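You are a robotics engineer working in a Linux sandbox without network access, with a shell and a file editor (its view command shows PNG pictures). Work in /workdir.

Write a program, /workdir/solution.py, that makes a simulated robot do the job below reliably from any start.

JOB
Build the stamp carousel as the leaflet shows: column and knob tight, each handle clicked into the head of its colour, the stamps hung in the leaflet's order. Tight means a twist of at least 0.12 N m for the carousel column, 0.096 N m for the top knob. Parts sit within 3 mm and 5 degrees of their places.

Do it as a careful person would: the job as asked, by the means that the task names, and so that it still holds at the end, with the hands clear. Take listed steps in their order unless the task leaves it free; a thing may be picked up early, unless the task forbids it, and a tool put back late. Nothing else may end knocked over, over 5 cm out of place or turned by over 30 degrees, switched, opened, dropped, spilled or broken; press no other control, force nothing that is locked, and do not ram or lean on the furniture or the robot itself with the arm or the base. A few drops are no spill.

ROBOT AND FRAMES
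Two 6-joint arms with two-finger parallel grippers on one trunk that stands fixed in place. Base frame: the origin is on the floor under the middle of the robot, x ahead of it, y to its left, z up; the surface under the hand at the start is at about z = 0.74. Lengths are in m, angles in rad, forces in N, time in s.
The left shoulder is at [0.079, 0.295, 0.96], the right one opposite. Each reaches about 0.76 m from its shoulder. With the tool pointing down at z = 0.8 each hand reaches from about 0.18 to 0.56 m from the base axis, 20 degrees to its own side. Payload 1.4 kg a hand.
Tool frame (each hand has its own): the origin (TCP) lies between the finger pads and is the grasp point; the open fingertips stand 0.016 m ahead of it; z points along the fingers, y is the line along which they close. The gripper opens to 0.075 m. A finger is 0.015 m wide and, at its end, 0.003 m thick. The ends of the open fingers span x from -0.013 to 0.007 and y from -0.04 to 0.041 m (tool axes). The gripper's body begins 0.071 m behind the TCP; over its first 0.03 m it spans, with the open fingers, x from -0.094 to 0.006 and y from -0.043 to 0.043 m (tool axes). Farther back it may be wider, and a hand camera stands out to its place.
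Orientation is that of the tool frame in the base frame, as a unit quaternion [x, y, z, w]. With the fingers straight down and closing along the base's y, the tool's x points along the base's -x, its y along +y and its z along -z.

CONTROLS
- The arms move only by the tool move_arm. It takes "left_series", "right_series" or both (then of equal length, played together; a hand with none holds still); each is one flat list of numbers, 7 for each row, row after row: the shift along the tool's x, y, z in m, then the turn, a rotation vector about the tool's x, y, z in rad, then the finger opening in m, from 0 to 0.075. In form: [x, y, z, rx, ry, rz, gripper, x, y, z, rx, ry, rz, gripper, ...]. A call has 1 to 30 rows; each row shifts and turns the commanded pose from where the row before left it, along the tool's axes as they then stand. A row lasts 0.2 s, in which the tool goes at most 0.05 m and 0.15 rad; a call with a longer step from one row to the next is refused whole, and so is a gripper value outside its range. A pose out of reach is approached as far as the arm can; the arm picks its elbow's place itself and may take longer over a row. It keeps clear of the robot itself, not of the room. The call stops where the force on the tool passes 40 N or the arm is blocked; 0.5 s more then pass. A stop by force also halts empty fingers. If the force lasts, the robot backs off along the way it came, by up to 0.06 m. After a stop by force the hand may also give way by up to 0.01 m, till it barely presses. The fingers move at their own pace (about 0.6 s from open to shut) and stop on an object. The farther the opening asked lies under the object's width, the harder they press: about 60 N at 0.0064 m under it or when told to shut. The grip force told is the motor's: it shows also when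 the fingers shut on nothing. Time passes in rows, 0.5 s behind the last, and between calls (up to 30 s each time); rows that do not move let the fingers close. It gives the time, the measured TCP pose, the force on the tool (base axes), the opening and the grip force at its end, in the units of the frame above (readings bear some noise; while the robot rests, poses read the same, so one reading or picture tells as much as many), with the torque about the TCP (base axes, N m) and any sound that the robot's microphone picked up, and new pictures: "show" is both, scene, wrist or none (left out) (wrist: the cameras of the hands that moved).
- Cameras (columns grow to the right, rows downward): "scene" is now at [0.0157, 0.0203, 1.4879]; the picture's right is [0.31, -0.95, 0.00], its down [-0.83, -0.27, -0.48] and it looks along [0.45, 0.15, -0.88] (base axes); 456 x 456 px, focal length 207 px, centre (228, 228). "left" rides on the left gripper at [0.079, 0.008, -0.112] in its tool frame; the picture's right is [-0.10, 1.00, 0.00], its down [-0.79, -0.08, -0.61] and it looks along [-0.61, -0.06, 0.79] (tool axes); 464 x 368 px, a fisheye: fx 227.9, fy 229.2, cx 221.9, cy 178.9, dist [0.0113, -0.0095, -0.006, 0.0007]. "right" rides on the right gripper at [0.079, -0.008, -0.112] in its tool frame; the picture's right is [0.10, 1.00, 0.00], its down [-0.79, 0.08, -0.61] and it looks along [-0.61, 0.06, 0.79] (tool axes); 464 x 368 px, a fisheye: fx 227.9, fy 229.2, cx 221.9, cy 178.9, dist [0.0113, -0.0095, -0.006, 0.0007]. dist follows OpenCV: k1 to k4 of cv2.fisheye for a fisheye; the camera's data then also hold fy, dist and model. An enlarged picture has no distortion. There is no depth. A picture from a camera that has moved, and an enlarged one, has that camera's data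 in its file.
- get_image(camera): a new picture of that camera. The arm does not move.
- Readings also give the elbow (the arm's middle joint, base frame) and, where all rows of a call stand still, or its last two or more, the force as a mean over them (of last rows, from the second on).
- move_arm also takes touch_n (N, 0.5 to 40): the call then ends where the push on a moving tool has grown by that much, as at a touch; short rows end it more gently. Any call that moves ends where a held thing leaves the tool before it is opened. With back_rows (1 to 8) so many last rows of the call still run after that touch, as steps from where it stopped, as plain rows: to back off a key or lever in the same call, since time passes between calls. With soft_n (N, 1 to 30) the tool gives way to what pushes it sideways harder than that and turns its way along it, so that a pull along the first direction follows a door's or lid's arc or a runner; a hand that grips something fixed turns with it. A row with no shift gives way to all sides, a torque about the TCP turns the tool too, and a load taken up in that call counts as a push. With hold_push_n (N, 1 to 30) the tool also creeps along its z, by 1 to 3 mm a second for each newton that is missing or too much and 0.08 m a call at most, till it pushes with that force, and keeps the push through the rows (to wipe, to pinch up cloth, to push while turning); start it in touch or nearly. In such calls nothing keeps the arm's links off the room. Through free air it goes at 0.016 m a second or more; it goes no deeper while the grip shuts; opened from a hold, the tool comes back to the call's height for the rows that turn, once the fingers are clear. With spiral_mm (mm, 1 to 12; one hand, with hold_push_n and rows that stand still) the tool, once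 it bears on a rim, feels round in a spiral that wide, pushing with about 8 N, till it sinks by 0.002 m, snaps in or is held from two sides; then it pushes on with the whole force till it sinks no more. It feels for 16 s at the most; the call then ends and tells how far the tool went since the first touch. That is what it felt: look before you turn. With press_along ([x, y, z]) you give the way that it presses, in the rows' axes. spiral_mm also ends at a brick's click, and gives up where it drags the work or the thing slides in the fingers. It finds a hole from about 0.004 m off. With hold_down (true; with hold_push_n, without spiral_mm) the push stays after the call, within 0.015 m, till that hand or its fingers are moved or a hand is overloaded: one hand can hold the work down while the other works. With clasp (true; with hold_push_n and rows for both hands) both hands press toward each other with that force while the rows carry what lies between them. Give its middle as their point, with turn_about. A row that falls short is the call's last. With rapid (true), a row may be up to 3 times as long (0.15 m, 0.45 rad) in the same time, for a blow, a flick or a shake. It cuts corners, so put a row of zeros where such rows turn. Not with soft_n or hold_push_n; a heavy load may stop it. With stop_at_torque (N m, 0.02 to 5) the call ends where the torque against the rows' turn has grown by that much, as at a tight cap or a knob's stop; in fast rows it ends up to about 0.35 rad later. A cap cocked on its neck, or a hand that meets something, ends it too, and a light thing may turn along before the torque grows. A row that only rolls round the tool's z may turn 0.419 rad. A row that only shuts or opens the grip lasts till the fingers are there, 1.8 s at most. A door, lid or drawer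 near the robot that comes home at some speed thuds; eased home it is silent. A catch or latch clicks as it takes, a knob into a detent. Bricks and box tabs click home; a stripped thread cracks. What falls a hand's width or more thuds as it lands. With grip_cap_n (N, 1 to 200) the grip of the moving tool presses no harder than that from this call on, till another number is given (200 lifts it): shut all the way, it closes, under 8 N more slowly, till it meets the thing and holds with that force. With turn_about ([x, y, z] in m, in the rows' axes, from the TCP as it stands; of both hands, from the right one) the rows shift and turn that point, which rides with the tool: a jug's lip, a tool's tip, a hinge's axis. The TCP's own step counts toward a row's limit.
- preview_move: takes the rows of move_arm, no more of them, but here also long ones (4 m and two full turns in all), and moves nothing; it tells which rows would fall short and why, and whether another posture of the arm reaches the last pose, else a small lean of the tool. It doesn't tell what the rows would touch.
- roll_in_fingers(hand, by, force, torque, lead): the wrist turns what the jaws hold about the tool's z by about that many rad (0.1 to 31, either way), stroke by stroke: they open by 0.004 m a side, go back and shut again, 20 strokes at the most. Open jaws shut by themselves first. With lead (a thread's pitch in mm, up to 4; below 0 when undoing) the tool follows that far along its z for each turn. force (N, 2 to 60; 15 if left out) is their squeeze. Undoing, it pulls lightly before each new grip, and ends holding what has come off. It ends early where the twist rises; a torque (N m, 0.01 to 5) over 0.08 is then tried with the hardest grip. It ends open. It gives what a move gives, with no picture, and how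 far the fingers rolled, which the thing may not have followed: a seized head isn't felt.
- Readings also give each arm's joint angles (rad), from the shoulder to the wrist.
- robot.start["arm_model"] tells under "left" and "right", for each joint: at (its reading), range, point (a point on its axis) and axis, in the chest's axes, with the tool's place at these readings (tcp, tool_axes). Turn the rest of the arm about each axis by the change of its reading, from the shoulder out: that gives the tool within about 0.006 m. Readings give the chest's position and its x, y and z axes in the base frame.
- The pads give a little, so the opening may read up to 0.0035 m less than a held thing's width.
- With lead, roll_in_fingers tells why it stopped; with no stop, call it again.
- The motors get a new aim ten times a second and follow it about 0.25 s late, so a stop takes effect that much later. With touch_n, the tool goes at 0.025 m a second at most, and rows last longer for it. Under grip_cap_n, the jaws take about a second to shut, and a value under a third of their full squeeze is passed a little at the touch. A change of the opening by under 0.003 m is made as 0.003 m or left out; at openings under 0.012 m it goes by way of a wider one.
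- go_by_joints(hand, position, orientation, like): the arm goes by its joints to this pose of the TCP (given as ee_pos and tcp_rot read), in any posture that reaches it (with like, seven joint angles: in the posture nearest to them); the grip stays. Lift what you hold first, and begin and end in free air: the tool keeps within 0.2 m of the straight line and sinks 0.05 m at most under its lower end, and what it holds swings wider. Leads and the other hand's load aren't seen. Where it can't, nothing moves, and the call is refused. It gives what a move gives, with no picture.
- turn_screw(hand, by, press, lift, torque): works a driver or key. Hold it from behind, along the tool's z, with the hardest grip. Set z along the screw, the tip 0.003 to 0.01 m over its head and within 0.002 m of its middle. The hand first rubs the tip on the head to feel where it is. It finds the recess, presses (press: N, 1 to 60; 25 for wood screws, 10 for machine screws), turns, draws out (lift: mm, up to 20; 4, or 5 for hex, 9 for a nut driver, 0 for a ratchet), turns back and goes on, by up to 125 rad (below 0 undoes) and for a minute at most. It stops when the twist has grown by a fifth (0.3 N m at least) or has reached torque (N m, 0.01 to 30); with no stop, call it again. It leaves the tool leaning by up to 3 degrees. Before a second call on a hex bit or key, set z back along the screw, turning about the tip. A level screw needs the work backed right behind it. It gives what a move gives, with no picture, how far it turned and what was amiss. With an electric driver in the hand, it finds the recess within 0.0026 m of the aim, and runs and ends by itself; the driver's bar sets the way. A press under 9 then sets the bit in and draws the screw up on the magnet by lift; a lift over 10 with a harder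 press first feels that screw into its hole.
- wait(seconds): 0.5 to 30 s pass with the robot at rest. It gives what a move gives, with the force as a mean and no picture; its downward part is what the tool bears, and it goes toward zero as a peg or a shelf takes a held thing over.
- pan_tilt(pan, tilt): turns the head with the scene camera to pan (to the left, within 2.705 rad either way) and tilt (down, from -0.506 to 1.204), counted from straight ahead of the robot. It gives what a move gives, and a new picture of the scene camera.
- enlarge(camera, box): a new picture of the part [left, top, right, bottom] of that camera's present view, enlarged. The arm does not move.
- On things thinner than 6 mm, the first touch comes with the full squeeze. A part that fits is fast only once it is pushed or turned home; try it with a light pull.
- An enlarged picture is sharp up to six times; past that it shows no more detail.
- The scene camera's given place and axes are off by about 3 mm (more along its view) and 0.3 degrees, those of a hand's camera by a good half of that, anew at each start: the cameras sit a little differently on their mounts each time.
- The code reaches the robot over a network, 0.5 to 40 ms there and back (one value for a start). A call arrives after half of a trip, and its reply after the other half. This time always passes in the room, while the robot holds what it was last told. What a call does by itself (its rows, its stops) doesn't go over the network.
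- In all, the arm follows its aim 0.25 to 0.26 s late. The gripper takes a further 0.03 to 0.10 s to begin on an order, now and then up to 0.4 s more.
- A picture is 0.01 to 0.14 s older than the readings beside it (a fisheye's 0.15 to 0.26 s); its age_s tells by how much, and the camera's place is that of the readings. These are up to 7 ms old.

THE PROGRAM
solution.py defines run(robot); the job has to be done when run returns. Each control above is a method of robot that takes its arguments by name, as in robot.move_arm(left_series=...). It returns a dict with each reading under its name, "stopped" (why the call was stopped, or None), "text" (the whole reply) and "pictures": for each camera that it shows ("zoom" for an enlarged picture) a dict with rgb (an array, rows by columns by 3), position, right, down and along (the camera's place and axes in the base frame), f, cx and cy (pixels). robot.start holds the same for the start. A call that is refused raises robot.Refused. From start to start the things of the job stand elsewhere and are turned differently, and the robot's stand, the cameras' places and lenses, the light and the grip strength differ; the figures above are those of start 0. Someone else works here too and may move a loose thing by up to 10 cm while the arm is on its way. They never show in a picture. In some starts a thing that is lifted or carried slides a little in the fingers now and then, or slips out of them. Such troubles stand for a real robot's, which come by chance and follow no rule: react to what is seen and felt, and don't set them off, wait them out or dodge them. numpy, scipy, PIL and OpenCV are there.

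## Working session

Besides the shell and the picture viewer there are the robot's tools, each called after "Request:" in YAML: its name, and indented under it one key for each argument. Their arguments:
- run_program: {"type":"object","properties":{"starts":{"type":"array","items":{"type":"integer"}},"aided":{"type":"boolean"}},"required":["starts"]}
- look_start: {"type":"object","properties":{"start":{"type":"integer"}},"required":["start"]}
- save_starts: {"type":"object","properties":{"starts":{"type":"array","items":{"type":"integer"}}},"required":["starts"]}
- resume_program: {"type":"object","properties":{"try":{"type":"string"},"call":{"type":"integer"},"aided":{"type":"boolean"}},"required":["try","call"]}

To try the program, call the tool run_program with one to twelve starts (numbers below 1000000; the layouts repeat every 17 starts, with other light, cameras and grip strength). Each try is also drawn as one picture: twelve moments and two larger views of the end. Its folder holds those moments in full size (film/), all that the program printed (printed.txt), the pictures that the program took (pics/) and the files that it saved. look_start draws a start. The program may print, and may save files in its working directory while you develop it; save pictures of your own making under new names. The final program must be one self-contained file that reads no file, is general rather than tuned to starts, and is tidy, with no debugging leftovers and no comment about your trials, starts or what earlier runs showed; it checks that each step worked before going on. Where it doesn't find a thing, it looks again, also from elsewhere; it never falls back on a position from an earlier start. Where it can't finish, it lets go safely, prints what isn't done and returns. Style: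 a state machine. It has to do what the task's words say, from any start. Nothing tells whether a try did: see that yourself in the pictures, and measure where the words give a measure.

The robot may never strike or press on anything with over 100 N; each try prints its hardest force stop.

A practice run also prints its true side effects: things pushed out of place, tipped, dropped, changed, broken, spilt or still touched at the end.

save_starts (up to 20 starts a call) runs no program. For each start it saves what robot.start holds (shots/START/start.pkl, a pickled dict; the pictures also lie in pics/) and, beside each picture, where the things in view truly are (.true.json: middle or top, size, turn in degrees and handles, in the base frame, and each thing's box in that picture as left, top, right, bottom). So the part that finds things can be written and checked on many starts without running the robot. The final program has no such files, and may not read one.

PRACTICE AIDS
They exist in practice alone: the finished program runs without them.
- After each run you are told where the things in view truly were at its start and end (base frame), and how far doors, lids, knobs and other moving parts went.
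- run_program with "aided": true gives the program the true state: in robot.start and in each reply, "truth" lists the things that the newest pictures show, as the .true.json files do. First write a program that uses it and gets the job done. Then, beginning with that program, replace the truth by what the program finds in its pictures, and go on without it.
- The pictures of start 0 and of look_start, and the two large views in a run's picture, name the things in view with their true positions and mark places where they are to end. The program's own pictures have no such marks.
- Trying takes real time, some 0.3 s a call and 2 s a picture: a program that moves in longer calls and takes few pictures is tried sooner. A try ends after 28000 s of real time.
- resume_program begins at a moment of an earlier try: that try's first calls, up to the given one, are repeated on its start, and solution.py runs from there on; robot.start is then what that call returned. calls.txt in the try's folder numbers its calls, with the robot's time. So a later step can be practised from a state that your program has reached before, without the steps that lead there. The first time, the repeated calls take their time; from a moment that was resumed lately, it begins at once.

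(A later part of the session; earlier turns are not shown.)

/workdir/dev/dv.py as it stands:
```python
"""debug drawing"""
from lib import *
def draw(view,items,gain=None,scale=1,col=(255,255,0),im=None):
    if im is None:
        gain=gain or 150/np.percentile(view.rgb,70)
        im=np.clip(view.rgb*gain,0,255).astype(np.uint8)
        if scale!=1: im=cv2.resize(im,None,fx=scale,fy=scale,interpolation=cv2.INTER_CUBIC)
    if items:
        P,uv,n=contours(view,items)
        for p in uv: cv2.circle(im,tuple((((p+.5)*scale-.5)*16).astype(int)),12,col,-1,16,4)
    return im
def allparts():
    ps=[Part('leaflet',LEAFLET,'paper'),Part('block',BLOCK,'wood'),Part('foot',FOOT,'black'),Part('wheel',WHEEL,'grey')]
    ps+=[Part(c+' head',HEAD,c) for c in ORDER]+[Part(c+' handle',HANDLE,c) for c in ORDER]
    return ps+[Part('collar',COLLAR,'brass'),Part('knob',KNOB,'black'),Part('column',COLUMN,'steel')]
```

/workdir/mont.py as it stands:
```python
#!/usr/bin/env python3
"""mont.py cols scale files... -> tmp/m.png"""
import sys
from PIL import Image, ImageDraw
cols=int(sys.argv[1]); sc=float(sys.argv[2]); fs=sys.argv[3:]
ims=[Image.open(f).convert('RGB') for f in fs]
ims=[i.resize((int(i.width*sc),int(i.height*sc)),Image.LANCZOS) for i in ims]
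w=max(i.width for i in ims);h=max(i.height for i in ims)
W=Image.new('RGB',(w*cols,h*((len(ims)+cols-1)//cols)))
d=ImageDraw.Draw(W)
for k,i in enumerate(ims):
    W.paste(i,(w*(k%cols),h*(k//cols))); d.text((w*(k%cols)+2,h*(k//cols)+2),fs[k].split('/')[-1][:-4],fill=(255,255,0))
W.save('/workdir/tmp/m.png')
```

```bash
cd /workdir/dev; cat src/30_arm.py; cat dbg.py
```

```text
# ---------------------------------------------------------------- one arm

class Setback(Exception):
    """A step did not go as meant; the job looks round and takes it up again."""


STIFFNESS = np.array([80, 80, 80, 12, 10, 10])


class Calibration:
    """How the true arm differs from its readings, learnt from sightings by the hand camera.

    A joint has an offset, sags under the arm's weight, gives under its motor's pull (the aim less the reading),
    and has play."""

    BASE, MOUNT, OFFSET, SAG, GIVE, PLAY = (slice(6 * k, 6 * k + 6) for k in range(6))
    USUAL = np.r_[np.zeros(18), 0, 0, 0, 3, 2, 0, -250, -90, -40, -150, -180, -150, 1.5, 0, 0, 1.5, 1.2, 1] / 1000
    SPREAD = np.r_[20, 20, 20, 25, 25, 25, 1.5, 1.5, 1.5, 3, 3, 3, 30, 40, 40, 60, 60, 60,
                   0.1, 1.5, 2, 5, 5, 3, 70, 40, 30, 60, 60, 60, 0.5, 0.1, 0.1, 1.5, 1.5, 1.5] / 1000

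    def __init__(self, side):
        self.side, self.sightings = side, []
        self.use(self.USUAL.copy())

    def use(self, x):
        self.x = x
        self.base = moved(np.eye(4), x[self.BASE], SHOULDER[self.side])
        self.mount = camera_mount(self.side) @ moved(np.eye(4), x[self.MOUNT], np.zeros(3))

    def causes(self, q, pull):
        load = gravity_load(self.side, q)
        return np.array([np.ones(6), load, pull, np.tanh((load / STIFFNESS - pull) / [0.0015, 1, 1, 0.005, 0.005, 0.005])])

    def error(self, causes):
        return (self.x[12:].reshape(4, 6) * causes).sum(0)

    def learn(self, q, pull, camera, info):
        floor = np.diag(np.repeat([0.0004, 0.0015], 3) ** 2)
        info = np.linalg.inv(np.linalg.inv(info + np.eye(6)) + floor)
        self.sightings = self.sightings[:10] + self.sightings[10:][-30:] + [(q, self.causes(q, pull), camera, info)]
        for _ in range(4 if len(self.sightings) < 10 else 1):
            H = np.diag(self.SPREAD ** -2.0)
            b = H @ (self.USUAL - self.x)
            for q, causes, camera, info in self.sightings:
                a = q + self.error(causes)
                own = chain(self.side, a)[0] @ self.mount
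                T = self.base @ own
                Jq = np.kron(np.eye(2), self.base[:3, :3]) @ jacobian(self.side, a, own[:3, 3])
                Jb = np.eye(6)
                Jb[:3, 3:] = np.cross(np.eye(3), T[:3, 3] - SHOULDER[self.side]).T
                J = np.hstack([Jb, np.kron(np.eye(2), T[:3, :3]), *(Jq * cause for cause in causes)])
                miss = np.r_[camera[:3, 3] - T[:3, 3], rotvec(camera[:3, :3] @ T[:3, :3].T)]
                W = info / (1 + miss @ info @ miss / 30)
                H, b = H + J.T @ W @ J, b + J.T @ W @ miss
            self.use(self.x + np.linalg.solve(H, b))


class Arm:
    """Moves one arm in true joint angles (a), making up for its friction and its calibration."""

    LEAST_STEP = np.array([1.0, 7.0, 4.0, 3.0, 3.0, 2.0]) / 1000
    EARLY = np.array([0, 0, 0, 0.4, 0.5, 0.5])
    RESTING = np.array([0.5, 0, 0, 0, 0.3, 0.3])

    # How far a motor's aim must lead its reading, plainly and for each N m of load, and how far that load makes it droop.
    FRICTION, LOAD_FRICTION, DROOP = np.array([(9.5, 7.2, 4.2, 10.1, 11.5, 11.4), (0, 1.9, 1.8, 6, 13, 0), (0, 0.4, 0.5, 1, 6.6, 0)]) / 1000

    def __init__(self, robot, side):
        self.robot, self.side, self.cal = robot, side, Calibration(side)
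        self.trim = np.zeros((2, 6))
        self.take_readings(robot.start)
        self.grip, self.weight, self.clicked = min(self.opening, 0.075), 0.0, False
        self.reset_aim()

    def take_readings(self, reply):
        self.q, self.opening, self.reply = read_joints(self.side, reply), reply[self.side + '_opening'], reply

    @property
    def a(self):
        return self.q + self.cal.error(self.cal.causes(self.q, self.aim - self.q))

    @property
    def T(self):
        return self.pose_at(self.a)

    @property
    def camera(self):
        return self.T @ self.cal.mount

    def pose_at(self, a):
        return self.cal.base @ chain(self.side, a)[0]

    def room_to_move(self, a):
        q = a - self.cal.x[Calibration.OFFSET]
        return np.minimum(q - LOWEST, HIGHEST - q)

    def joints_for(self, T, spare=0.035):
        a = inverse_chain(self.side, inv(self.cal.base) @ T)
        return np.where(np.all(self.room_to_move(a) > spare, -1)[..., None], a, np.nan)

    def send(self, aims, grip, **options):
        """Command the motors through these angles. Long steps are split, and no rounding of a row is left to add up."""
        rows = []
        for aim in aims:
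            aim = np.clip(aim, LOWEST - [0, 0, 0.08, 0, 0, 0] + 0.004, HIGHEST - 0.004)
            for count in range(1, 40):
                T = chain(self.side, np.linspace(self.aim, aim, count + 1))[0]
                steps = inv(T[:-1]) @ T[1:]
                if norm(steps[:, :3, 3]).max() < 0.048 and norm(rotvec(steps[:, :3, :3])).max() < 0.145:
                    break
            for goal in T[1:]:
                step = inv(self.told) @ goal
                rows.append(np.r_[step[:3, 3], rotvec(step[:3, :3]), grip].round(4))
                self.told = self.told @ pose(rot(rows[-1][3:6]), rows[-1][:3])
            self.aim = aim
        self.grip = grip
        for first in range(0, len(rows), 30):
            self.take_readings(self.robot.move_arm(**{self.side + '_series': np.ravel(rows[first:first + 30]).tolist()}, **options))
            self.clicked |= any(word in str(self.reply.get('heard')) for word in ('snap', 'click'))
            if self.reply['stopped']:
                reason = self.reply['stopped']
                self.reset_aim()
                raise Setback('the %s arm stopped: %s' % (self.side, reason))

    def reset_aim(self):
        """Set the commanded pose to where the arm is."""
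        T = chain(self.side, self.q)[0]
        position, orientation = T[:3, 3].round(4), Rot.from_matrix(T[:3, :3]).as_quat().round(4)
        self.aim, self.told = self.q, pose(Rot.from_quat(orientation).as_matrix(), position)
        with suppress(self.robot.Refused):
            self.take_readings(self.robot.go_by_joints(hand=self.side, position=position.tolist(), orientation=orientation.tolist()))

    def aim_for(self, a, force, way):
        """The aims that bring the joints to these true angles, each moving its way, while the tool gives a force."""
        torque, load = jacobian(self.side, a)[:3].T @ (force + self.weight * UP), gravity_load(self.side, a)
        pull = torque / STIFFNESS
        lead = way * (self.FRICTION + self.LOAD_FRICTION * np.abs(load - torque)) - self.DROOP * load
        lead += (self.trim * [1 + way, 1 - way]).mean(0)
        return a + pull + lead - self.cal.error(self.cal.causes(a - self.cal.x[Calibration.OFFSET], pull))

    def follow(self, path, grip=None, force=(0, 0, 0), dwell=2, **options):
        """Lead each motor past its friction along true joint angles. Gives what each fell short by, and its last run."""
        aims, way, now, run = [], self.RESTING, self.a, np.zeros(6)
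        for a in path:
            step = np.where(np.abs(a - now) > 0.0007, a - now, 0)
            way = np.where(step, np.sign(step), way)
            now, run = now + step, np.where(step * run < 0, 0, run) + step
            aims.append(self.aim_for(now, force, way))
        aims = list(aims + self.EARLY * np.diff([*path, path[-1]], axis=0))
        aims += [aims[-1]] * dwell + [self.aim_for(now, force, self.RESTING)]
        self.send(aims, self.grip if grip is None else grip, **options)
        return now - self.a, run

    def move(self, path, grip=None, least=0.008, gain=0.1, **options):
        """Follow a path through free air, and learn the friction from what it falls short by."""
        short, run = self.follow(path, grip, **options)
        if np.abs(short).max() > 0.04:
            self.reset_aim()
            raise Setback('the %s arm did not get to where it was sent' % self.side)
        self.trim = np.clip(self.trim + gain * np.clip(short, -0.008, 0.008) * [run > least, run < -least], -0.01, 0.01)

    def line(self, T, about=(0, 0, 0), step=0.006, partly=False):
        """Joint angles on a straight way to the tool pose T, or on as much of it as is in reach."""
        path = self.joints_for(slide(self.T, T, about, step), 0.0)
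        reached = ~np.isnan(path).any(1)
        if not (partly or reached.all()):
            raise Setback('a straight move is out of reach of the %s arm' % self.side)
        return path[reached] if reached.any() else self.a[None]

    def settle(self, T, about=(0, 0, 0), within=0.0006, tries=5):
        """Bring a point of the tool over its place in T by small steps of as few joints as will do."""
        scale, trim = np.array([1, 1, 0.35, 0.04, 0.04, 0.02]), self.trim
        for left in range(tries, -1, -1):
            now = self.T
            miss = scale * np.r_[carry(T, about) - carry(now, about), rotvec(T[:3, :3] @ now[:3, :3].T)]
            if not left or norm(miss[:3]) < within and norm(miss[3:]) < 0.001:
                break
            a = self.a
            J = scale[:, None] * (np.kron(np.eye(2), self.cal.base[:3, :3]) @
                                  jacobian(self.side, a, carry(chain(self.side, a)[0], about)))
            steps = []
            for used in (np.arange(1, 64)[:, None] >> np.arange(6)) & 1:
                step = np.linalg.lstsq(J * used, miss, rcond=None)[0] * used
                doubt = used * (0.001 + np.maximum(self.LEAST_STEP - np.abs(step), 0))
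                steps.append((np.sum((J @ step - miss) ** 2) + np.sum((J * doubt) ** 2), step))
            self.move([a + min(steps, key=lambda entry: entry[0])[1]], least=0.001, gain=0.4)
        self.trim = trim
        return norm(miss[:3]) < 1.5 * within

    def take_aim(self, tip, goal, within=0.0004):
        """Set the arm so that the shoulder alone would lower a point of the tool to the goal. Gives the angles there.

        Short steps stick, so a joint that is off backs away and takes a run-up."""
        extra = np.zeros(6)
        for left in range(8, -1, -1):
            a = self.a
            point = carry(chain(self.side, a)[0], tip)
            J = self.cal.base[:3, :3] @ jacobian(self.side, a, point)[:3]
            levers = np.cross(unit(J[:, 0]), unit(J[:, 1])) @ J
            used = [0, 1, 3 if abs(levers[3]) > 0.5 * abs(levers[2]) else 2]
            step = np.zeros(6)
            step[used] = np.linalg.solve(J[:, used], goal - carry(self.cal.base, point))
            if np.abs(step).max() > 0.08:
                raise Setback('the %s arm is not where it should be' % self.side)
            levers[:2] = norm(J[:, 0]), 0
            off = np.abs(step * levers) > within * (1 + (left < 4) / 2)
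            if not left or not off.any():
                return a + step * (np.arange(6) == 1)
            run_up = 0.004 * off * np.where(J[2] > 0.02, 1, -1)
            self.follow([a + (step + extra) * off + k * run_up for k in (3, 3, 2, 1, 0)], dwell=1)
            extra += 0.5 * off * np.clip(a + step - self.a, -0.008, 0.008)

    def paced(self, corners, step=0.035, turn=0.12):
        """Joint angles for each row through the corners, easing in and out."""
        corners = np.array([self.a, *corners])
        fine = np.concatenate([corners[:1]] + [np.linspace(a, b, 9)[1:] for a, b in zip(corners, corners[1:])])
        T = chain(self.side, fine)[0]
        steps = inv(T[:-1]) @ T[1:]
        time = np.r_[0, np.cumsum(np.maximum(norm(steps[:, :3, 3]) / step, norm(rotvec(steps[:, :3, :3])) / turn) + 1e-9)]
        t = np.linspace(0, 1, int(time[-1] * 1.2) + 3)[1:]
        t = time[-1] * (t - 0.8 * np.sin(2 * np.pi * t) / (2 * np.pi) * np.abs(1 - 2 * t))
        return np.stack([np.interp(t, time, fine[:, j]) for j in range(6)], 1)

    def set_grip(self, opening, **options):
        self.send([self.aim] * 2, opening, **options)
"""experiment harness: call counting, checkpoints at every state, tracing, overlays"""
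from lib import *
import lib,pickle,time,os,io,sys,hashlib,traceback,json,re
from dv import draw
np.set_printoptions(precision=1,suppress=True,linewidth=190)
SH={n:getattr(lib,n) for n in dir(lib) if n.isupper() and isinstance(getattr(lib,n),(Round,Slab))}
T0=time.time()
LOGF=[None]
def log(*a):
    if LOGF[0] is None: LOGF[0]=open('log.txt','w')
    print(*a,file=LOGF[0],flush=True)
class Rob:
    def __init__(s,r,n=0): s.r,s.n,s.start,s.Refused=r,n,r.start,r.Refused;s.truth=r.start.get('truth');s.clock=r.start.get('clock',0);s.last=r.start
    def __getattr__(s,k):
        def f(**kw):
            s.n+=1;rep=getattr(s.r,k)(**kw);s.clock=rep.get('clock',s.clock);s.last=rep
            if rep.get('truth'): s.truth=rep['truth']
            if rep.get('pictures') and k!='enlarge': open('pics.txt','a').write('%d %s\n'%(s.n,re.findall(r'\d+_\w+\.png',rep.get('text',''))))
            if rep.get('heard'): log('  [%d] heard: %s'%(s.n,rep['heard']))
            if rep.get('stopped'): log('  [%d] STOPPED: %s'%(s.n,rep['stopped']))
            return rep
        return f
def key(rep): return hashlib.md5(repr([rep.get(k) for k in ('clock','left_ee_pos','right_ee_pos','left_wrist_force','right_wrist_force')]).encode()).hexdigest()[:12]
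class Pk(pickle.Pickler):
    def persistent_id(s,o):
        if isinstance(o,Rob): return 'robot'
        if isinstance(o,(Round,Slab)):
            for n,v in SH.items():
                if v is o: return n
def save(H):
    os.makedirs('ck',exist_ok=True)
    keep=[A.reply for A in H.arms]
    for A in H.arms: A.reply={**{k:v for k,v in A.reply.items() if k!='truth'},'pictures':{}}
    p='ck/%d.pkl'%H.robot.n
    if not os.path.exists(p):
        with open(p,'wb') as f: Pk(f).dump((H.robot.n,H))
    for A,r in zip(H.arms,keep): A.reply=r
def ck(run,n,robot=None):
    R=Rob(robot,n) if robot else None
    class U(pickle.Unpickler):
        def persistent_load(s,k): return R if k=='robot' else SH[k]
    return U(open('/workdir/runs/%s/ck/%d.pkl'%(run,n),'rb')).load()[1]
def snap(H,view,tag,items=None):
    if not SNAP[0]: return
    c=time.process_time()
    im=draw(view,H.others() if items is None else items,scale=1.5 if view.size[0]<600 else 1)
    cv2.putText(im,'%d %s'%(H.robot.n,tag),(5,22),0,.7,(0,255,0),2)
    k=0
    while os.path.exists('v/%04d_%d.jpg'%(H.robot.n,k)): k+=1
    os.makedirs('v',exist_ok=True);cv2.imwrite('v/%04d_%d.jpg'%(H.robot.n,k),im[...,::-1],[1,88])
def mm(v): return np.asarray(v)*1000
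def diff(A,B,about=(0,0,0)): return np.r_[carry(A,about)-carry(B,about),rotvec(A[:3,:3]@B[:3,:3].T)]*1000
SNAP=[1];VERB=[1]
def wrap(C,name):
    def deco(f):
        f0=getattr(C,name)
        setattr(C,name,lambda *a,**k:f(f0,*a,**k))
    return deco
def trace():
    @wrap(Eyes,'sight')
    def _(f,self,part,views,*a,**k):
        T=part.T;r=f(self,part,views,*a,**k);log('  [%d] sight %s %.2f'%(self.robot.n,part.name,r),diff(part.T,T,part.shape.bulb)[[0,1,2,5]])
        if not isinstance(views[-1],Plan): snap(self,views[-1],'sight %s %.2f'%(part.name,r))
        return r
    @wrap(Eyes,'check_hold')
    def _(f,self,views,*a,**k):
        h=self.hold
        try: r=f(self,views,*a,**k)
        except Setback: snap(self,views[-1],'hold FAIL');raise
        log('  [%d] hold %.2f'%(self.robot.n,r),diff(self.hold,h,self.grasp.height*UP));snap(self,views[-1],'hold %.2f'%r)
        return r
    @wrap(lib,'locate')
    def _(f,view,*a):
        r=f(view,*a);log('  [%d] locate(%d) %.2f'%(CUR[0].robot.n,a[-1],r[0]),diff(r[2],view.T,(0,0,.15)));return r
    @wrap(Eyes,'seek')
    def _(f,self,plan,parts):
        parts=list(parts);old={p:p.T for p in parts};f(self,plan,parts)
        if len(parts)<19:
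            for p in parts: log('  [%d] sought %s:'%(self.robot.n,p.name),None if p.T is None else (mm(p.place),'tilt %.0f'%np.degrees(slant(p.T)),None if old[p] is None else 'moved %.1f'%mm(apart(p.shape,p.T,old[p]))))
        snap(self,plan,'plan')
    @wrap(Eyes,'confirm')
    def _(f,self,plan):
        old={p:p.T for p in self.room.parts.values()};r=f(self,plan)
        for p,T in old.items():
            if T is not None and p.T is not None and not p.built and apart(p.shape,p.T,T)>.001: log('  [%d] confirm moved %s'%(self.robot.n,p.name),diff(p.T,T,p.shape.bulb)[[0,1,2,5]])
        return r
    @wrap(Eyes,'follow_carousel')
    def _(f,self,plan):
        f(self,plan);w=self.room['wheel']
        if self.room.hung(): log('  [%d] wheel tilt %.0f stamps'%(self.robot.n,mm(slant(w.T))),*[mm(carry(inv(hanging(w,self.first_slot+ORDER.index(p.colour))),p.T[:3,3])) for p in self.room.hung()])
    @wrap(Hands,'lower')
    def _(f,self,base,height,*a,**k):
        r=f(self,base,height,*a,**k);P=self.arm.T@self.hold
        log('  [%d] lower %.1f %s ->'%(self.robot.n,height*1e3,a),mm(P[:3,3]-base.T[:3,3]),mm(P[:2,2]));return r
    @wrap(Hands,'twist')
    def _(f,self,base,to,*a,**k):
        r=f(self,base,to,*a,**k);P=self.arm.T@self.hold
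        log('  [%d] twist %.2f -> %.2f Nm'%(self.robot.n,to,r),mm(P[:3,3]-base.T[:3,3]),'open %.1f'%mm(self.arm.opening));return r
    @wrap(Hands,'take')
    def _(f,self,part,g,h=None):
        log('  [%d] take %s %s grip %d lean %.0f merit %.2f at'%(self.robot.n,part.name,g.arm.side,g.grip,np.degrees(g.lean),self.room.rate(g,part,part.T).max()),mm(part.place))
        try: f(self,part,g,h)
        finally: log('  [%d] took: opening %.1f (width %.1f)'%(self.robot.n,mm(g.arm.opening),mm(g.width)))
    @wrap(Hands,'put')
    def _(f,self,goal,*a,**k):
        log('  [%d] put %s at'%(self.robot.n,self.held.name),mm(carry(goal,self.held.shape.bulb)));f(self,goal,*a,**k)
    @wrap(Arm,'settle')
    def _(f,self,T,about=(0,0,0),*a,**k):
        n=self.robot.n;r=f(self,T,about,*a,**k);log('  [%d] settle(%d)'%(self.robot.n,self.robot.n-n),diff(self.T,T,about));return r
    @wrap(Job,'step')
    def _(f,self):
        CUR[0]=self
        if self.state is not State.CHOOSE:
            log('== [%d] %s %s  robot %.0f s, real %.0f s'%(self.robot.n,self.state.name,self.undone()[:1],self.robot.clock,time.time()-T0))
        save(self)
        if self.state is State.CHOOSE and self.robot.truth: open('truth.jsonl','a').write(json.dumps([self.robot.n,self.robot.truth],default=lambda o:o.tolist())+'\n')
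        if STOP[0] and STOP[0](self): raise Stop()
        return f(self)
    def pr(*a): log('!! [%d]'%CUR[0].robot.n,*a);print('[%d]'%CUR[0].robot.n,*a)
    lib.print=pr
class Stop(Exception): pass
CUR=[None];STOP=[None]
def drive(robot,stop=None,prepare=None,at=None):
    trace();STOP[0]=stop
    J=ck(*at,robot) if at else Job(Rob(robot))
    log('started',time.strftime('%H:%M:%S'))
    CUR[0]=J
    if prepare: prepare(J)
    try: J.run()
    except Stop: print('stopped at',J.robot.n,J.state.name)
    except Exception: log(traceback.format_exc());print(traceback.format_exc()[-600:])
    print('calls %d robot %.0f s real %.0f s'%(J.robot.n,J.robot.clock,time.time()-T0));log('END real %.0f'%(time.time()-T0))
    return J
```

```bash
cd /workdir/dev; cat src/35_planning.py; cat src/10_geometry.py
```

```text
# ---------------------------------------------------------------- planning

LEANS, HEADINGS = np.radians([*range(-140, 141, 5), 52.5, 57.5]), np.radians(np.arange(0, 360, 10))
RISE, HANG = 0.02 * UP, 0.0584
PLATFORM, NEXT_BENCH = (Slab((200, 1000, 200), []), pose(p=(0.078, 0, 0.675))), Slab((900, 400, 80), [])

# Where a part may be gripped, best first: the height on its axis, how far that point lies ahead of the TCP,
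# and the gap beside it for each open finger.
GRIPS = {HEAD: [(13, 8, 5), (19, 12, 4)], COLLAR: [(7, 11.5, 5)], KNOB: [(21, 7, 5), (22, 11, 4)],
         WHEEL: [(14, 9, 5), (18, 11, 5)], FOOT: [(29, 11, 5)], COLUMN: [(80, 8.5, 5), (60, 8.5, 4), (40, 9.5, 3.5)],
         HANDLE: [(51.5, 8, 5), (52, 11, 3.5), (27, 10, 5), (27, 12.5, 2.5)], STAMP: [(66, 9, 5), (66, 11, 3.5), (41, 10, 4)]}


@cache
def hand_balls(opening):
    """Balls (x, y, z, radius) that stand for the hand, in the tool frame; those farther back are padded more."""
    balls = [(x, y, -0.083, 0.012) for x in np.linspace(-0.082, -0.006, 4) for y in (-0.033, 0, 0.033)]
    balls += [(-0.044, 0, -0.125, 0.04), (-0.044, 0, -0.175, 0.04), (0.04, 0, -0.125, 0.014)]
    balls += [(0.088 + x, y, -0.124 + z, 0.008) for y in (-0.015, 0, 0.015)
              for x, z in ((0.0015, 0.01), (0.01, -0.0015), (-0.0015, -0.01), (-0.01, 0.0015))]
    for z in np.array([15, 12, 8.5, 4.5, 0, -6, -13, -21, -30, -40, -50, -60]) / 1000:
        x0, x1, y0, y1 = (np.interp(-z, -FINGER[:, 0], column) for column in FINGER.T[1:])
        r = (y1 - y0) / 2
        balls += [(x, s * (opening / 2 + y0 + r), z, r) for s in (1, -1) for x in np.linspace(x0 - r, x1 + r, 5)]
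    balls = np.array(balls)
    balls[:, 3] += 0.035 * np.maximum(-balls[:, 2] - 0.01, 0)
    return balls


def skin_balls(shape, T=np.eye(4)):
    P = carry(T, shape.skin)
    return np.c_[P, np.zeros(len(P))]


def backed(T, by):
    return T @ pose(p=-by * UP)


def seated(T, base, height):
    """The pose, on the axis of the frame base and at a height on it, that is turned about that axis as T is."""
    x = T[:3, 0] @ base[:3, :3]
    return base @ pose(rot(UP * np.arctan2(x[1], x[0])), height * UP)


def hanging(wheel, slot, out=HANG, up=0.0):
    """The pose of a stamp at a slot of the wheel, so far from its middle and so far over its rest."""
    return wheel.T @ pose(rot(UP * slot * np.pi / 3)) @ pose(p=(out, 0, Wheel.THICK - 0.0537 + up))


def way_off(wheel, slot):
    return (hanging(wheel, slot, 0.1, 0.011) - hanging(wheel, slot))[:3, 3]


class Grasp:
    """A way to hold a part, whatever its spin: which grip of its shape, and the lean against its axis."""

    def __init__(self, arm, shape, grip, lean):
        self.arm, self.shape, self.grip, self.lean = arm, shape, grip, lean
        self.height, self.depth, gap = np.array(GRIPS[shape][grip]) / 1000
        self.width = 2 * shape.radius_at(self.height)
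        self.opening = max(self.width + 2 * gap, 0.0125)
        self.back = max(0.045, (shape.length - self.height - self.depth + 0.026) * (abs(lean) < 0.3))

    def tool(self, heading):
        """The tool's pose in the part's frame."""
        return pose(tool_axes(heading, self.lean), self.height * UP) @ pose(p=(0.001, 0, -self.depth))

    def ease(self, T):
        """How good the grasp can be with the part resting at T on a bare table."""
        tool, balls = T @ self.tool(HEADINGS), hand_balls(self.opening)
        gap = (tool[:, 2, :3] @ balls[:, :3].T + tool[:, 2, 3:] - balls[:, 3]).min(1) - TABLE
        return np.max(-2 * np.exp(-gap / 0.002) - 2 * (1 + tool[:, 2, 2]) - 3 * tool[:, 2, 1] ** 2)


class Room:
    """What is known of the table, and which moves are free on it."""

    def __init__(self):
        parts = [Part('leaflet', LEAFLET, 'paper'), Part('block', BLOCK, 'wood'), Part('foot', FOOT, 'black'),
                 Part('wheel', WHEEL, 'grey'), *(Part(colour + ' head', HEAD, colour) for colour in ORDER),
                 *(Part(colour + ' handle', HANDLE, colour) for colour in ORDER), Part('collar', COLLAR, 'brass'),
                 Part('knob', KNOB, 'black'), Part('column', COLUMN, 'steel')]
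        self.parts = {part.name: part for part in parts}
        self.fences, self.ground = [PLATFORM], None

    def __getitem__(self, name):
        return self.parts[name]

    def join(self, colour):
        """Make one part of a head and the handle that is clicked into it."""
        stamp = Part(colour + ' stamp', STAMP, colour, self.parts.pop(colour + ' head').T)
        del self.parts[colour + ' handle']
        self.parts[stamp.name] = stamp
        return stamp

    def group(self, part):
        """The parts that move as one with this one."""
        return [other for other in self.parts.values() if other is part or other.built and part.built]

    def loose(self):
        return [part for part in self.parts.values() if part.shape in GRIPS and not part.built]

    def hung(self):
        return [part for part in self.parts.values() if part.shape is STAMP and part.built]

    def missing(self):
        return [part for part in self.parts.values() if part.T is None]

    def items(self, skip=()):
        return [part.item for part in self.parts.values() if part.T is not None and part not in skip]

    def stake_out(self):
        """Take the ground that the parts lie on as safe table, and fence off the work beside it."""
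        places = np.array([part.place[:2] for part in self.parts.values() if part.T is not None and part.shape is not LEAFLET])
        self.ground = np.array([places.min(0), places.max(0) + [0, 0.06]])
        self.fences = [PLATFORM, (NEXT_BENCH, pose(p=(0.5, self.ground[1, 1] + 0.245, TABLE)))]

    @contextmanager
    def fenced(self, item):
        """Plan as if one more thing stood on the table."""
        self.fences.append(item)
        yield
        self.fences.pop()

    def inland(self, P):
        """How far points lie inside the safe ground."""
        return np.minimum(P[..., :2] - self.ground[0], self.ground[1] - P[..., :2]).min(-1)

    def grid(self):
        return np.stack(np.meshgrid(*(np.arange(low, high, 0.01) for low, high in self.ground.T), [0]), -1).reshape(-1, 3)

    @staticmethod
    def space(P, items, heights=(0.01, 0.025, 0.12)):
        """How far the items are from an upright line through each point."""
        return np.min([shape.distance(carry(inv(T), P + (TABLE + z) * UP)) for shape, T in items for z in heights], 0)

    def spots(self, part, allowed, count=50):
        """Points of the table with the most room round them, and how much room each has."""
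        P = self.grid()
        room = np.minimum(np.minimum(self.inland(P) + 0.01, 0.1), self.space(P, self.items([part]) + self.fences)) * allowed(P)
        found, merit = [], np.where(room > 0.03, room - 0.05 * P[:, 0], -np.inf)
        while len(found) < count and merit.max() > -np.inf:
            k = merit.argmax()
            found.append((P[k], room[k]))
            merit[norm(P - P[k]) < 0.032] = -np.inf
        return found

    def places(self, part, tilt, worth, allowed):
        """Free poses for a part on the table, best first; worth() rates the part where it is supposed to be."""
        here, start, found = part.T, part.place, []
        for spot, free in self.spots(part, allowed):
            cost = 0.5 * np.exp((0.035 - free) / 0.015) + 0.3 * norm(flat(spot - start))
            for yaw in np.arange(12 if tilt else 1) * np.pi / 6:
                T = part.shape.resting(tilt, yaw)
                part.T = T = shifted(T, flat(spot - carry(T, part.shape.middle)))
                if self.gap(T[None], skin_balls(part.shape), [part], None)[0] > 0.012 and self.inland(part.place) > 0.015:
                    found.append((worth() - cost, T))
        part.T = here
        return best_first(found)

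    def gap(self, T, balls, skip=(), floor=TABLE):
        """For each frame, the least gap between its balls and the things, up to 0.03."""
        P = np.swapaxes(T[:, :3, :3] @ balls[:, :3].T + T[:, :3, 3:], 1, 2)
        return self.gap_at(P, np.broadcast_to(balls[:, 3], P.shape[:2]), skip, floor)

    def gap_at(self, P, radius, skip=(), floor=TABLE):
        gap = np.minimum(P[..., 2] - (floor or 0) - radius, 0.03)
        low, high = (P - radius[..., None]).min((0, 1)) - 0.03, (P + radius[..., None]).max((0, 1)) + 0.03
        for shape, T in self.items(skip) + self.fences:
            middle = carry(T, shape.middle)
            if np.all((middle > low - shape.size) & (middle < high + shape.size)):
                near = np.square(P - middle).sum(-1) < np.square(shape.size + radius + 0.03)
                gap[near] = np.minimum(gap[near], shape.distance(carry(inv(T), P[near])) - radius[near])
        return gap.min(-1)

    def link_gap(self, arm, a, skip=()):
        _, points, _ = chain(arm.side, a)
        t = np.linspace(0, 1, 6)[:, None]
        P = carry(arm.cal.base, points[:, 2, None] * t + points[:, 3, None] * (1 - t))
        return self.gap_at(P, np.full(P.shape[:2], 0.055), skip)

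    def rate(self, grasp, part, T, way=RISE, floor=-7.0):
        """How good the grasp is at each heading with the part at T and a way out: 0 is ideal, and -inf where it can't be."""
        arm, tool, skip = grasp.arm, T @ grasp.tool(HEADINGS), [] if T is part.T else [part]
        merit = np.full(len(HEADINGS), -np.inf)
        ok = (tool[:, 2, 2] < -0.45) & (np.abs(tool[:, 2, 1]) < 0.7)
        if not ok.any():
            return merit
        ways = np.stack([tool, backed(tool, 0.02), backed(tool, grasp.back), shifted(tool, way)])
        a = arm.joints_for(ways)
        ok &= ~np.isnan(a).any((0, 2))
        if not ok.any():
            return merit
        spare = arm.room_to_move(a[:, ok]).min(0) / [0.1, 0.1, 0.3, 0.12, 0.12, 0.15]
        merit[ok] = -np.exp(-spare).sum(1) - 0.5 * (1 + tool[ok, 2, 2]) - 3 * tool[ok, 2, 1] ** 2 - 0.15 * grasp.grip
        merit[ok] -= 0.04 * (a[0, ok, 4] ** 2 + a[0, ok, 5] ** 2)
        ok &= merit > floor
        if ok.any():
            balls = hand_balls(grasp.opening)
            parts = [self.gap(way[ok], balls[which], skip) for way, which in
                     ((ways[0], balls[:, 2] > -0.025), (ways[0], balls[:, 2] < -0.025), (ways[1], ...), (ways[2], ...))]
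            gaps = np.array(parts + [self.link_gap(arm, a[0, ok], skip)])
            merit[ok] -= (2 * np.exp(-gaps / np.array([0.0015, 0.003, 0.002, 0.003, 0.005])[:, None])).max(0)
        return np.where(ok & (merit > floor), merit, -np.inf)

    def grasps(self, arms, part, T, leans=LEANS, way=RISE):
        """The grasps that work with the part at T, with their merits, best first."""
        found = [Grasp(arm, part.shape, grip, lean) for arm in arms for grip in range(len(GRIPS[part.shape])) for lean in leans]
        return best_first([(self.rate(grasp, part, T, way).max(), grasp) for grasp in found])

    def match(self, grasps, part, T, least=-np.inf):
        """The best of these rated grasps that also works with the part at T, and its merit there and here."""
        best = least, None
        for merit, grasp in grasps:
            if merit - 0.4 > best[0]:
                best = max(best, (merit + self.rate(grasp, part, T).max(), grasp), key=lambda entry: entry[0])
        return best

    def route(self, arm, goal, opening, load=(), skip=()):
        """Corners of a way to the joint angles goal on which the hand and its load stay clear of everything."""
        def raised(a):
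            T = arm.pose_at(a)
            inward = unit(flat(SHOULDER[arm.side] - T[:3, 3]))
            tried = arm.joints_for(np.array([shifted(T, up * UP + pull * inward) for up in (0.025, 0.05, 0.09, 0.14, 0.2)
                                             for pull in (0, 0.4 * up, 0.8 * up + 0.02)]), 0.02).reshape(5, 3, 6)
            return [a] + [next(b for b in row if not np.isnan(b).any()) for row in tried if not np.isnan(row).all()]

        def halfway(a, b):
            A, M, B = arm.pose_at(np.array([a, (a + b) / 2, b]))
            aside = unit(np.cross(B[:3, 3] - A[:3, 3], UP))
            tried = [*arm.joints_for(np.array([shifted(M, by * aside) for by in (-0.16, -0.08, 0.08, 0.16)]), 0.02),
                     *((a + b) / 2 + np.outer([0, 0.12, 0.3, 0.6], [0, -1, 0.6, 0.4, 0, 0]))]
            return [m for m in tried if not np.isnan(m).any()]

        def improve(best, routes):
            t = np.linspace(0, 1, 9)[1:, None]
            paths = np.array([np.concatenate([r[:1]] + [a + t * (b - a) for a, b in zip(r, r[1:])]) for r in routes])
            tools = arm.pose_at(paths)
            steps = norm(np.diff(tools[..., :3, 3], axis=1)) + 0.1 * norm(np.diff(paths, axis=1)) + 1e-9
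            runs = np.cumsum(np.pad(steps, [(0, 0), (1, 0)]), 1)
            costs = runs[:, -1] + 99 * (arm.room_to_move(paths[:, 1:-1]).min((1, 2)) < -0.01)
            if len(load):
                costs += 2 * np.maximum(tools[..., 2, 3].max(1) - tools[:, [0, -1], 2, 3].max(1), 0)
            for k in np.argsort(costs):
                if costs[k] > best[0]:
                    break
                along = np.linspace(0, runs[k, -1], int(runs[k, -1] / 0.012) + 2)
                path = np.stack([np.interp(along, runs[k], q) for q in paths[k].T], 1)
                tool = arm.pose_at(path)
                gap = np.minimum(self.gap(tool, balls, skip, TABLE + 0.01), self.link_gap(arm, path, skip))
                need = np.minimum(0.027, np.minimum(gap[0] + 0.3 * along, gap[-1] + 0.3 * along[::-1]) - 0.001)
                lack = np.max(np.maximum(need - gap, 0) / (np.maximum(need, 0) + 0.003))
                cost = costs[k] + 2 * lack + 6 * lack ** 2
                if len(load):
                    cost += 5 * np.maximum(0.02 - self.inland(tool[:, :3, 3]), 0).sum() * along[1] / 0.03
                best = min(best, (cost, lack, routes[k]), key=lambda entry: entry[0])
            return best

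        start, random = arm.a, np.random.default_rng(0)
        balls = np.vstack([hand_balls(round(opening, 3)), *load])
        best = improve((np.inf,), [np.array([start, a, m, b, goal]) for a in raised(start) for b in raised(goal) for m in halfway(a, b)])
        for spread in (0.1, 0.3, 0.04) * 5:
            if best[1] > 0.15:
                bends = random.normal(0, spread, (30, 5, 6)) * (random.random((30, 5, 1)) < 0.5) * [0.7, 0.7, 1, 1, 1, 2]
                best = improve(best, best[2] + bends * np.array([0, 1, 1, 1, 0])[:, None])
        if best[1] > 0.6:
            raise Setback('no free way for the %s arm' % arm.side)
        return best[2][1:]
from collections import Counter
from contextlib import contextmanager, suppress
from enum import Enum
from functools import cache, cached_property

import cv2
import numpy as np
from scipy.spatial.transform import Rotation as Rot

TABLE = 0.74
UP = np.array([0.0, 0.0, 1.0])


# ---------------------------------------------------------------- geometry

def norm(v):
    return np.linalg.norm(v, axis=-1)


def unit(v):
    v = np.asarray(v, float)
    return v / np.maximum(norm(v), 1e-12)[..., None]


def flat(v):
    return np.asarray(v, float) * [1, 1, 0]


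def bearing(angle):
    return np.stack([np.cos(angle), np.sin(angle), 0 * np.asarray(angle, float)], -1)


def rot(v):
    return Rot.from_rotvec(v).as_matrix()


def rotvec(R):
    return Rot.from_matrix(R).as_rotvec()


def pose(R=np.eye(3), p=(0, 0, 0)):
    R, p = np.asarray(R), np.asarray(p)
    T = np.zeros(np.broadcast_shapes(R.shape[:-2], p.shape[:-1]) + (4, 4))
    T[..., :3, :3], T[..., :3, 3], T[..., 3, 3] = R, p, 1
    return T


def inv(T):
    R = np.swapaxes(T[..., :3, :3], -1, -2)
    return pose(R, -(R @ T[..., :3, 3:])[..., 0])


def carry(T, P):
    return np.asarray(P) @ T[:3, :3].T + T[:3, 3]


def shifted(T, by):
    return pose(p=by) @ T


def moved(T, twist, about):
    """T after a shift (twist[:3]) and a turn (twist[3:]) about a point."""
    R = rot(twist[3:])
    return pose(R, about + twist[:3] - R @ about) @ T


def turned(T, turn, about):
    return moved(T, np.r_[0, 0, 0, turn], about)


def swing(a, b):
    """The least turn that takes direction a to direction b."""
    axis = np.cross(a, b)
    return unit(axis) * np.arctan2(norm(axis), a @ b)


def best_first(entries):
    return sorted([entry for entry in entries if entry[0] > -np.inf], key=lambda entry: -entry[0])


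def beside(P, a, b):
    """How far points are from the stretch between a and b, seen from above."""
    P, way = flat(P - a), flat(b - a)
    return norm(P - np.clip(P @ way / max(way @ way, 1e-9), 0, 1)[..., None] * way)


def slant(T):
    return np.arccos(np.clip(T[2, 2], -1, 1))


def slide(A, B, about=(0, 0, 0), step=0.01):
    """Poses from A to B, with a point (in their own frame) on a straight line."""
    turn = rotvec(B[:3, :3] @ A[:3, :3].T)
    p, q = carry(A, about), carry(B, about)
    count = int(max(norm(q - p) / step, norm(turn) / (8 * step))) + 1
    return np.array([moved(A, np.r_[q - p, turn] * t, p) for t in np.arange(1, count + 1) / count])


# ---------------------------------------------------------------- kinematics

SHOULDER = {'left': np.array([0.06, 0.3, 0.96]), 'right': np.array([0.06, -0.3, 0.96])}
UPPER, FORE, FORE_BEND = 0.264, np.hypot(0.245, 0.06), np.arctan2(0.06, 0.245)
WRIST, HAND = 0.074, np.array([0.044, 0.0, 0.1663])
LOWEST = np.array([-2.5, -1.536, 0.42, -1.536, -1.536, -2.059])
HIGHEST = np.array([2.5, 2.059, 3.054, 1.536, 1.536, 2.059])


def chain(side, a):
    """Tool pose, and a point and the axis of each joint, for joint angles of shape (..., 6)."""
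    a = np.asarray(a, float)
    out, across = bearing(a[..., 0]), bearing(a[..., 0] + np.pi / 2)
    a2, a3, a4, a5, a6 = (a[..., j, None] for j in range(1, 6))

    def ray(angle):
        return np.sin(angle) * out + np.cos(angle) * UP

    shoulder = SHOULDER[side] + 0.02 * out
    elbow = shoulder + UPPER * ray(a2)
    wrist = elbow + FORE * ray(a2 + a3 - FORE_BEND)
    u, k = ray(a2 + a3 + a4), ray(a2 + a3 + a4 - np.pi / 2)
    centre = wrist + WRIST * u
    z = np.cos(a5) * u + np.sin(a5) * across
    x = -np.cos(a6) * k - np.sin(a6) * (np.cos(a5) * across - np.sin(a5) * u)
    R = np.stack([x, np.cross(z, x), z], -1)
    points = np.stack([SHOULDER[side] + 0 * out, shoulder, elbow, wrist, centre, centre], -2)
    return pose(R, centre + R @ HAND), points, np.stack([UP + 0 * out, across, across, across, k, -z], -2)


def jacobian(side, a, point=None):
    T, points, axes = chain(side, a)
    return np.vstack([np.cross(axes, (T[:3, 3] if point is None else point) - points).T, axes.T])


def inverse_chain(side, T):
    """Elbow-up joint angles for tool poses of shape (..., 4, 4); NaN where out of reach."""
    x, z = T[..., :3, 0], T[..., :3, 2]
    d = T[..., :3, 3] - T[..., :3, :3] @ HAND - SHOULDER[side]
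    a1 = np.arctan2(d[..., 1], d[..., 0])
    out, across = bearing(a1), bearing(a1 + np.pi / 2)
    a5 = np.arcsin(np.clip((z * across).sum(-1), -1, 1))
    pitch = np.arctan2((z * out).sum(-1), z[..., 2]) % (2 * np.pi)
    s, c = np.sin(pitch), np.cos(pitch)
    r, h = (d * out).sum(-1) - 0.02 - WRIST * s, d[..., 2] - WRIST * c
    cosine = (r * r + h * h - UPPER ** 2 - FORE ** 2) / (2 * UPPER * FORE)
    bend = np.arccos(np.where(np.abs(cosine) <= 1, cosine, np.nan))
    a2 = np.arctan2(r, h) - np.arctan2(FORE * np.sin(bend), UPPER + FORE * cosine)
    xo, xa, xu = (x * out).sum(-1), (x * across).sum(-1), x[..., 2]
    a6 = np.arctan2(np.sin(a5) * (s * xo + c * xu) - np.cos(a5) * xa, c * xo - s * xu)
    return np.stack([a1, a2, bend + FORE_BEND, pitch - a2 - bend - FORE_BEND, a5, a6], -1)


def gravity_load(side, a):
    """Rough torque of the arm's own weight at each joint."""
    T, p, axes = chain(side, a)
    centres = np.array([(p[1] + p[2]) / 2, (p[2] + p[3]) / 2, (p[3] + p[4]) / 2, p[4], carry(T, [-0.04, 0, -0.08])])
    beyond = np.array([1.3, 1.0, 0.45, 0.35, 0.7]) * 9.81 * (np.arange(1, 6) >= np.arange(6)[:, None])
    return (np.cross(beyond @ centres - beyond.sum(1)[:, None] * p, -UP) * axes).sum(1)


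def read_joints(side, reply):
    """Motor angles, sharpened by the finer readings of the tool and the elbow."""
    s, q = (1 if side == 'right' else -1), reply[side + '_joint angles']
    q = np.array([s * q[0], q[1], q[3], q[4], s * (np.pi / 2 - q[5]), -s * q[6]])
    T, points, axes = chain(side, q)
    J, elbow = jacobian(side, q), np.zeros((3, 6))
    elbow[:, :2] = np.cross(axes[:2], points[2] - points[:2]).T
    turn = rotvec(Rot.from_quat(reply[side + '_tcp_rot']).as_matrix() @ T[:3, :3].T)
    A = np.vstack([7 * J[:3], J[3:], 7 * elbow, np.eye(6)])
    b = np.r_[7 * (reply[side + '_ee_pos'] - T[:3, 3]), turn, 7 * (reply[side + '_elbow'] - points[2]), np.zeros(6)]
    return q + np.linalg.lstsq(A, b, rcond=None)[0]


def camera_mount(side):
    s = 1 if side == 'left' else -1
    right, along = unit([-0.0975 * s, 0.9952, 0]), np.array([-0.6094, -0.0597 * s, 0.7906])
    along = unit(along - right * (right @ along))
    return pose(np.column_stack([right, np.cross(along, right), along]), [0.079, 0.0077 * s, -0.1127])


def tool_axes(heading, lean=0.0):
    """Tool pointing down, its camera on the side away from the heading, its tip leaning to the heading."""
    heading, lean = np.broadcast_arrays(np.asarray(heading, float), np.asarray(lean, float))
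    y = bearing(heading + np.pi / 2)
    z = np.sin(lean)[..., None] * bearing(heading) - np.cos(lean)[..., None] * UP
    return np.stack([np.cross(y, z), y, z], -1)


# Slices through a finger: z, x of its front and back edge, y of its inner and outer face.
FINGER = np.array([(16, 4, -6, 0, 2.5), (5, 5, -12, 0, 4.5), (-10, 5, -21, 0, 8), (-33, 6, -49, 1, 19),
                   (-50, 6, -84, 2, 27), (-62, 6, -97, 2, 29)]) / 1000


def hand_blocks(opening):
    """The hand as convex blocks of corner points, in the tool frame."""
    blocks = [np.array([(x, y, z) for x in (0.006, -0.097) for y in (-0.055, 0.055) for z in (-0.06, -0.085)])]
    for s in (1, -1):
        rings = [[(x, s * (opening / 2 + y), z) for x in (x0, x1) for y in (y0, y1)] for z, x0, x1, y0, y1 in FINGER]
        blocks += [np.array(a + b) for a, b in zip(rings, rings[1:])]
    return blocks
```

```bash
cd /workdir/runs/047_start2; awk '/== \[3[01][0-9]\]/{f=1} f' log.txt | head -90 | cut -c1-150
```

```text
== [315] LOOK ['knob']  robot 660 s, real 777 s
  [325] sight foot 0.86 [-0.   0.1 -0.  -0.1]
== [325] MOUNT ['knob']  robot 664 s, real 785 s
  [325] take knob left grip 0 lean 0 merit -0.93 at [587.5 147.2 758. ]
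  [327] locate(0) 0.62 [ 1.1 -1.2  1.3 -1.6 -1.6 -0.8]
  [327] locate(12) 0.86 [  3.   -0.1   6.   -7.5 -14.4   5.5]
  [327] sight knob 1.00 [ 0.2  0.2 -0.   0. ]
  [331] settle(3) [-4.2  1.3 -4.5  3.8 17.3 -3.3]
  [334] settle(2) [-0.2  0.4 -0.8 -0.2  2.5  0. ]
  [335] took: opening 28.8 (width 29.4)
  [337] locate(0) 0.91 [-0.1 -0.2  0.3  0.2  1.   2.4]
  [338] hold 0.46 [-0.4 -0.2 -0.   0.  -0.  -0. ]
  [339] lower 147.0 () -> [ -0.9  -0.2 147.1] [7.4 0.3]
  [349] lower 138.0 (1.0,) -> [  0.6  -0.4 136.7] [12.2  0.7]
  [350] lower 134.0 (3.0,) -> [  0.2   0.2 133.4] [ 0.1 -0.3]
== [350] TIGHTEN ['knob']  robot 718 s, real 843 s
  [352] twist 1.85 -> 0.08 Nm [ -0.3   0.8 134.8] open 41.8
  [353] lower 133.4 () -> [ -0.1  -0.1 134.7] [ 4.1 -0.8]
!! [354] Setback: the knob is no longer between the fingers
== [354] RECOVER ['knob']  robot 729 s, real 852 s
== [357] LOOK ['knob']  robot 734 s, real 856 s
  [367] sight foot 0.79 [ 0.2 -0.3 -0.  -4.2]
== [367] TIGHTEN ['knob']  robot 739 s, real 865 s
  [367] take knob left grip 0 lean 0 merit -0.25 at [391.8 326.9 914.6]
  [368] locate(0) 0.81 [ 0.7 -0.1  0.6 -1.2 -3.5  3.4]
  [368] sight knob 0.80 [ 0.   0.  -0.   0.2]
  [372] settle(3) [-1.1  0.2  0.5 -3.7 -0.1 -1.8]
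  [375] settle(2) [ -0.4   1.1   0.   -2.    5.  -10.3]
  [376] took: opening 0.0 (width 29.4)
!! [376] Setback: the fingers did not close well on the knob
== [376] RECOVER ['knob']  robot 757 s, real 879 s
== [378] LOOK ['knob']  robot 761 s, real 882 s
  [388] sight foot 0.87 [ 0.   0.  -0.  -0.4]
  [388] sought knob: None
  [389] locate(0) 0.88 [ 0.1  0.5 -0.2 -0.1 -0.   1.2]
  [392] sought knob: (array([468.9, 509.7, 758. ]), 'tilt 0', None)
== [392] MOUNT ['knob']  robot 774 s, real 902 s
!! [392] Setback: no way to take the knob
== [392] RECOVER ['knob']  robot 774 s, real 913 s
== [392] LOOK ['knob']  robot 774 s, real 913 s
  [402] sight foot 0.86 [-0.  -0.  -0.   0.1]
  [402] sought knob: None
  [403] locate(0) 0.90 [-0.2  0.5 -0.2 -0.6  1.   0.6]
  [406] sought knob: (array([469.7, 508.9, 758. ]), 'tilt 0', None)
== [406] MOUNT ['knob']  robot 800 s, real 942 s
!! [406] Setback: no way to take the knob
== [406] RECOVER ['knob']  robot 800 s, real 954 s
== [406] LOOK ['knob']  robot 800 s, real 954 s
  [416] sight foot 0.87 [ 0. -0. -0.  0.]
  [416] sought knob: None
  [417] locate(0) 0.88 [-0.1  0.1 -0.2 -1.4  0.6  1. ]
  [420] sought knob: (array([470. , 508.5, 758. ]), 'tilt 0', None)
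== [420] MOUNT ['knob']  robot 828 s, real 984 s
!! [420] Setback: no way to take the knob
== [420] RECOVER ['knob']  robot 828 s, real 996 s
== [420] LOOK ['knob']  robot 828 s, real 996 s
  [430] sight foot 0.87 [ 0.   0.  -0.  -0.1]
  [430] sought knob: None
  [431] locate(0) 0.88 [-0.2  0.4 -0.3 -0.8  0.8  0.4]
  [434] sought knob: (array([469.8, 508.5, 758. ]), 'tilt 0', None)
== [434] MOUNT ['knob']  robot 855 s, real 1025 s
!! [434] Setback: no way to take the knob
== [434] RECOVER ['knob']  robot 855 s, real 1037 s
END real 1037
```

```bash
cd /workdir/runs/047_start2; ls v | awk '$0>="0325" && $0<="0393"'; awk '$1>=325 && $1<=380' pics.txt; grep -E '^ *(33[5-9]|34[0-9]|35[0-5])[ .:]' calls.txt | cut -c1-220
```

```text
0325_0.jpg
0327_0.jpg
0338_0.jpg
0367_0.jpg
0368_0.jpg
0388_0.jpg
0392_0.jpg
326 []
327 []
337 []
357 []
359 []
368 []
380 []
335 687.3 s move_arm
336 689.6 s move_arm
337 695.5 s move_arm
338 695.7 s enlarge
339 697.8 s move_arm
340 699.9 s move_arm
341 701.8 s move_arm
342 703.7 s move_arm
343 705.6 s move_arm
344 707.5 s move_arm
345 709.4 s move_arm
346 711.3 s move_arm
347 713.2 s move_arm
348 715.0 s move_arm
349 716.5 s move_arm
350 718.0 s move_arm
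351 719.1 s move_arm
352 724.4 s move_arm
353 725.7 s move_arm
354 728.8 s move_arm
355 729.9 s move_arm
```

```bash
cd /workdir/runs/047_start2; python3 /workdir/mont.py 3 0.7 v/0327_0.jpg v/0338_0.jpg v/0368_0.jpg; ls pics | tail -80 | head -30 | tr '\n' ' '; ls film
```

```text
435_zoom.json 435_zoom.png 437_scene.json 437_scene.png 438_zoom.json 438_zoom.png 439_zoom.json 439_zoom.png 440_zoom.json 440_zoom.png 441_zoom.json 441_zoom.png 442_zoom.json 442_zoom.png 443_zoom.json 443_zoom.png 444_zoom.json 444_zoom.png 445_zoom.json 445_zoom.png 446_left.json 446_left.png 447_zoom.json 447_zoom.png 448_zoom.json 448_zoom.png 449_zoom.json 449_zoom.png 451_scene.json 451_scene.png 00_0s.png
01_50s.png
02_88s.png
03_135s.png
04_189s.png
05_269s.png
06_374s.png
07_517s.png
08_635s.png
09_738s.png
10_792s.png
11_855s.png
```

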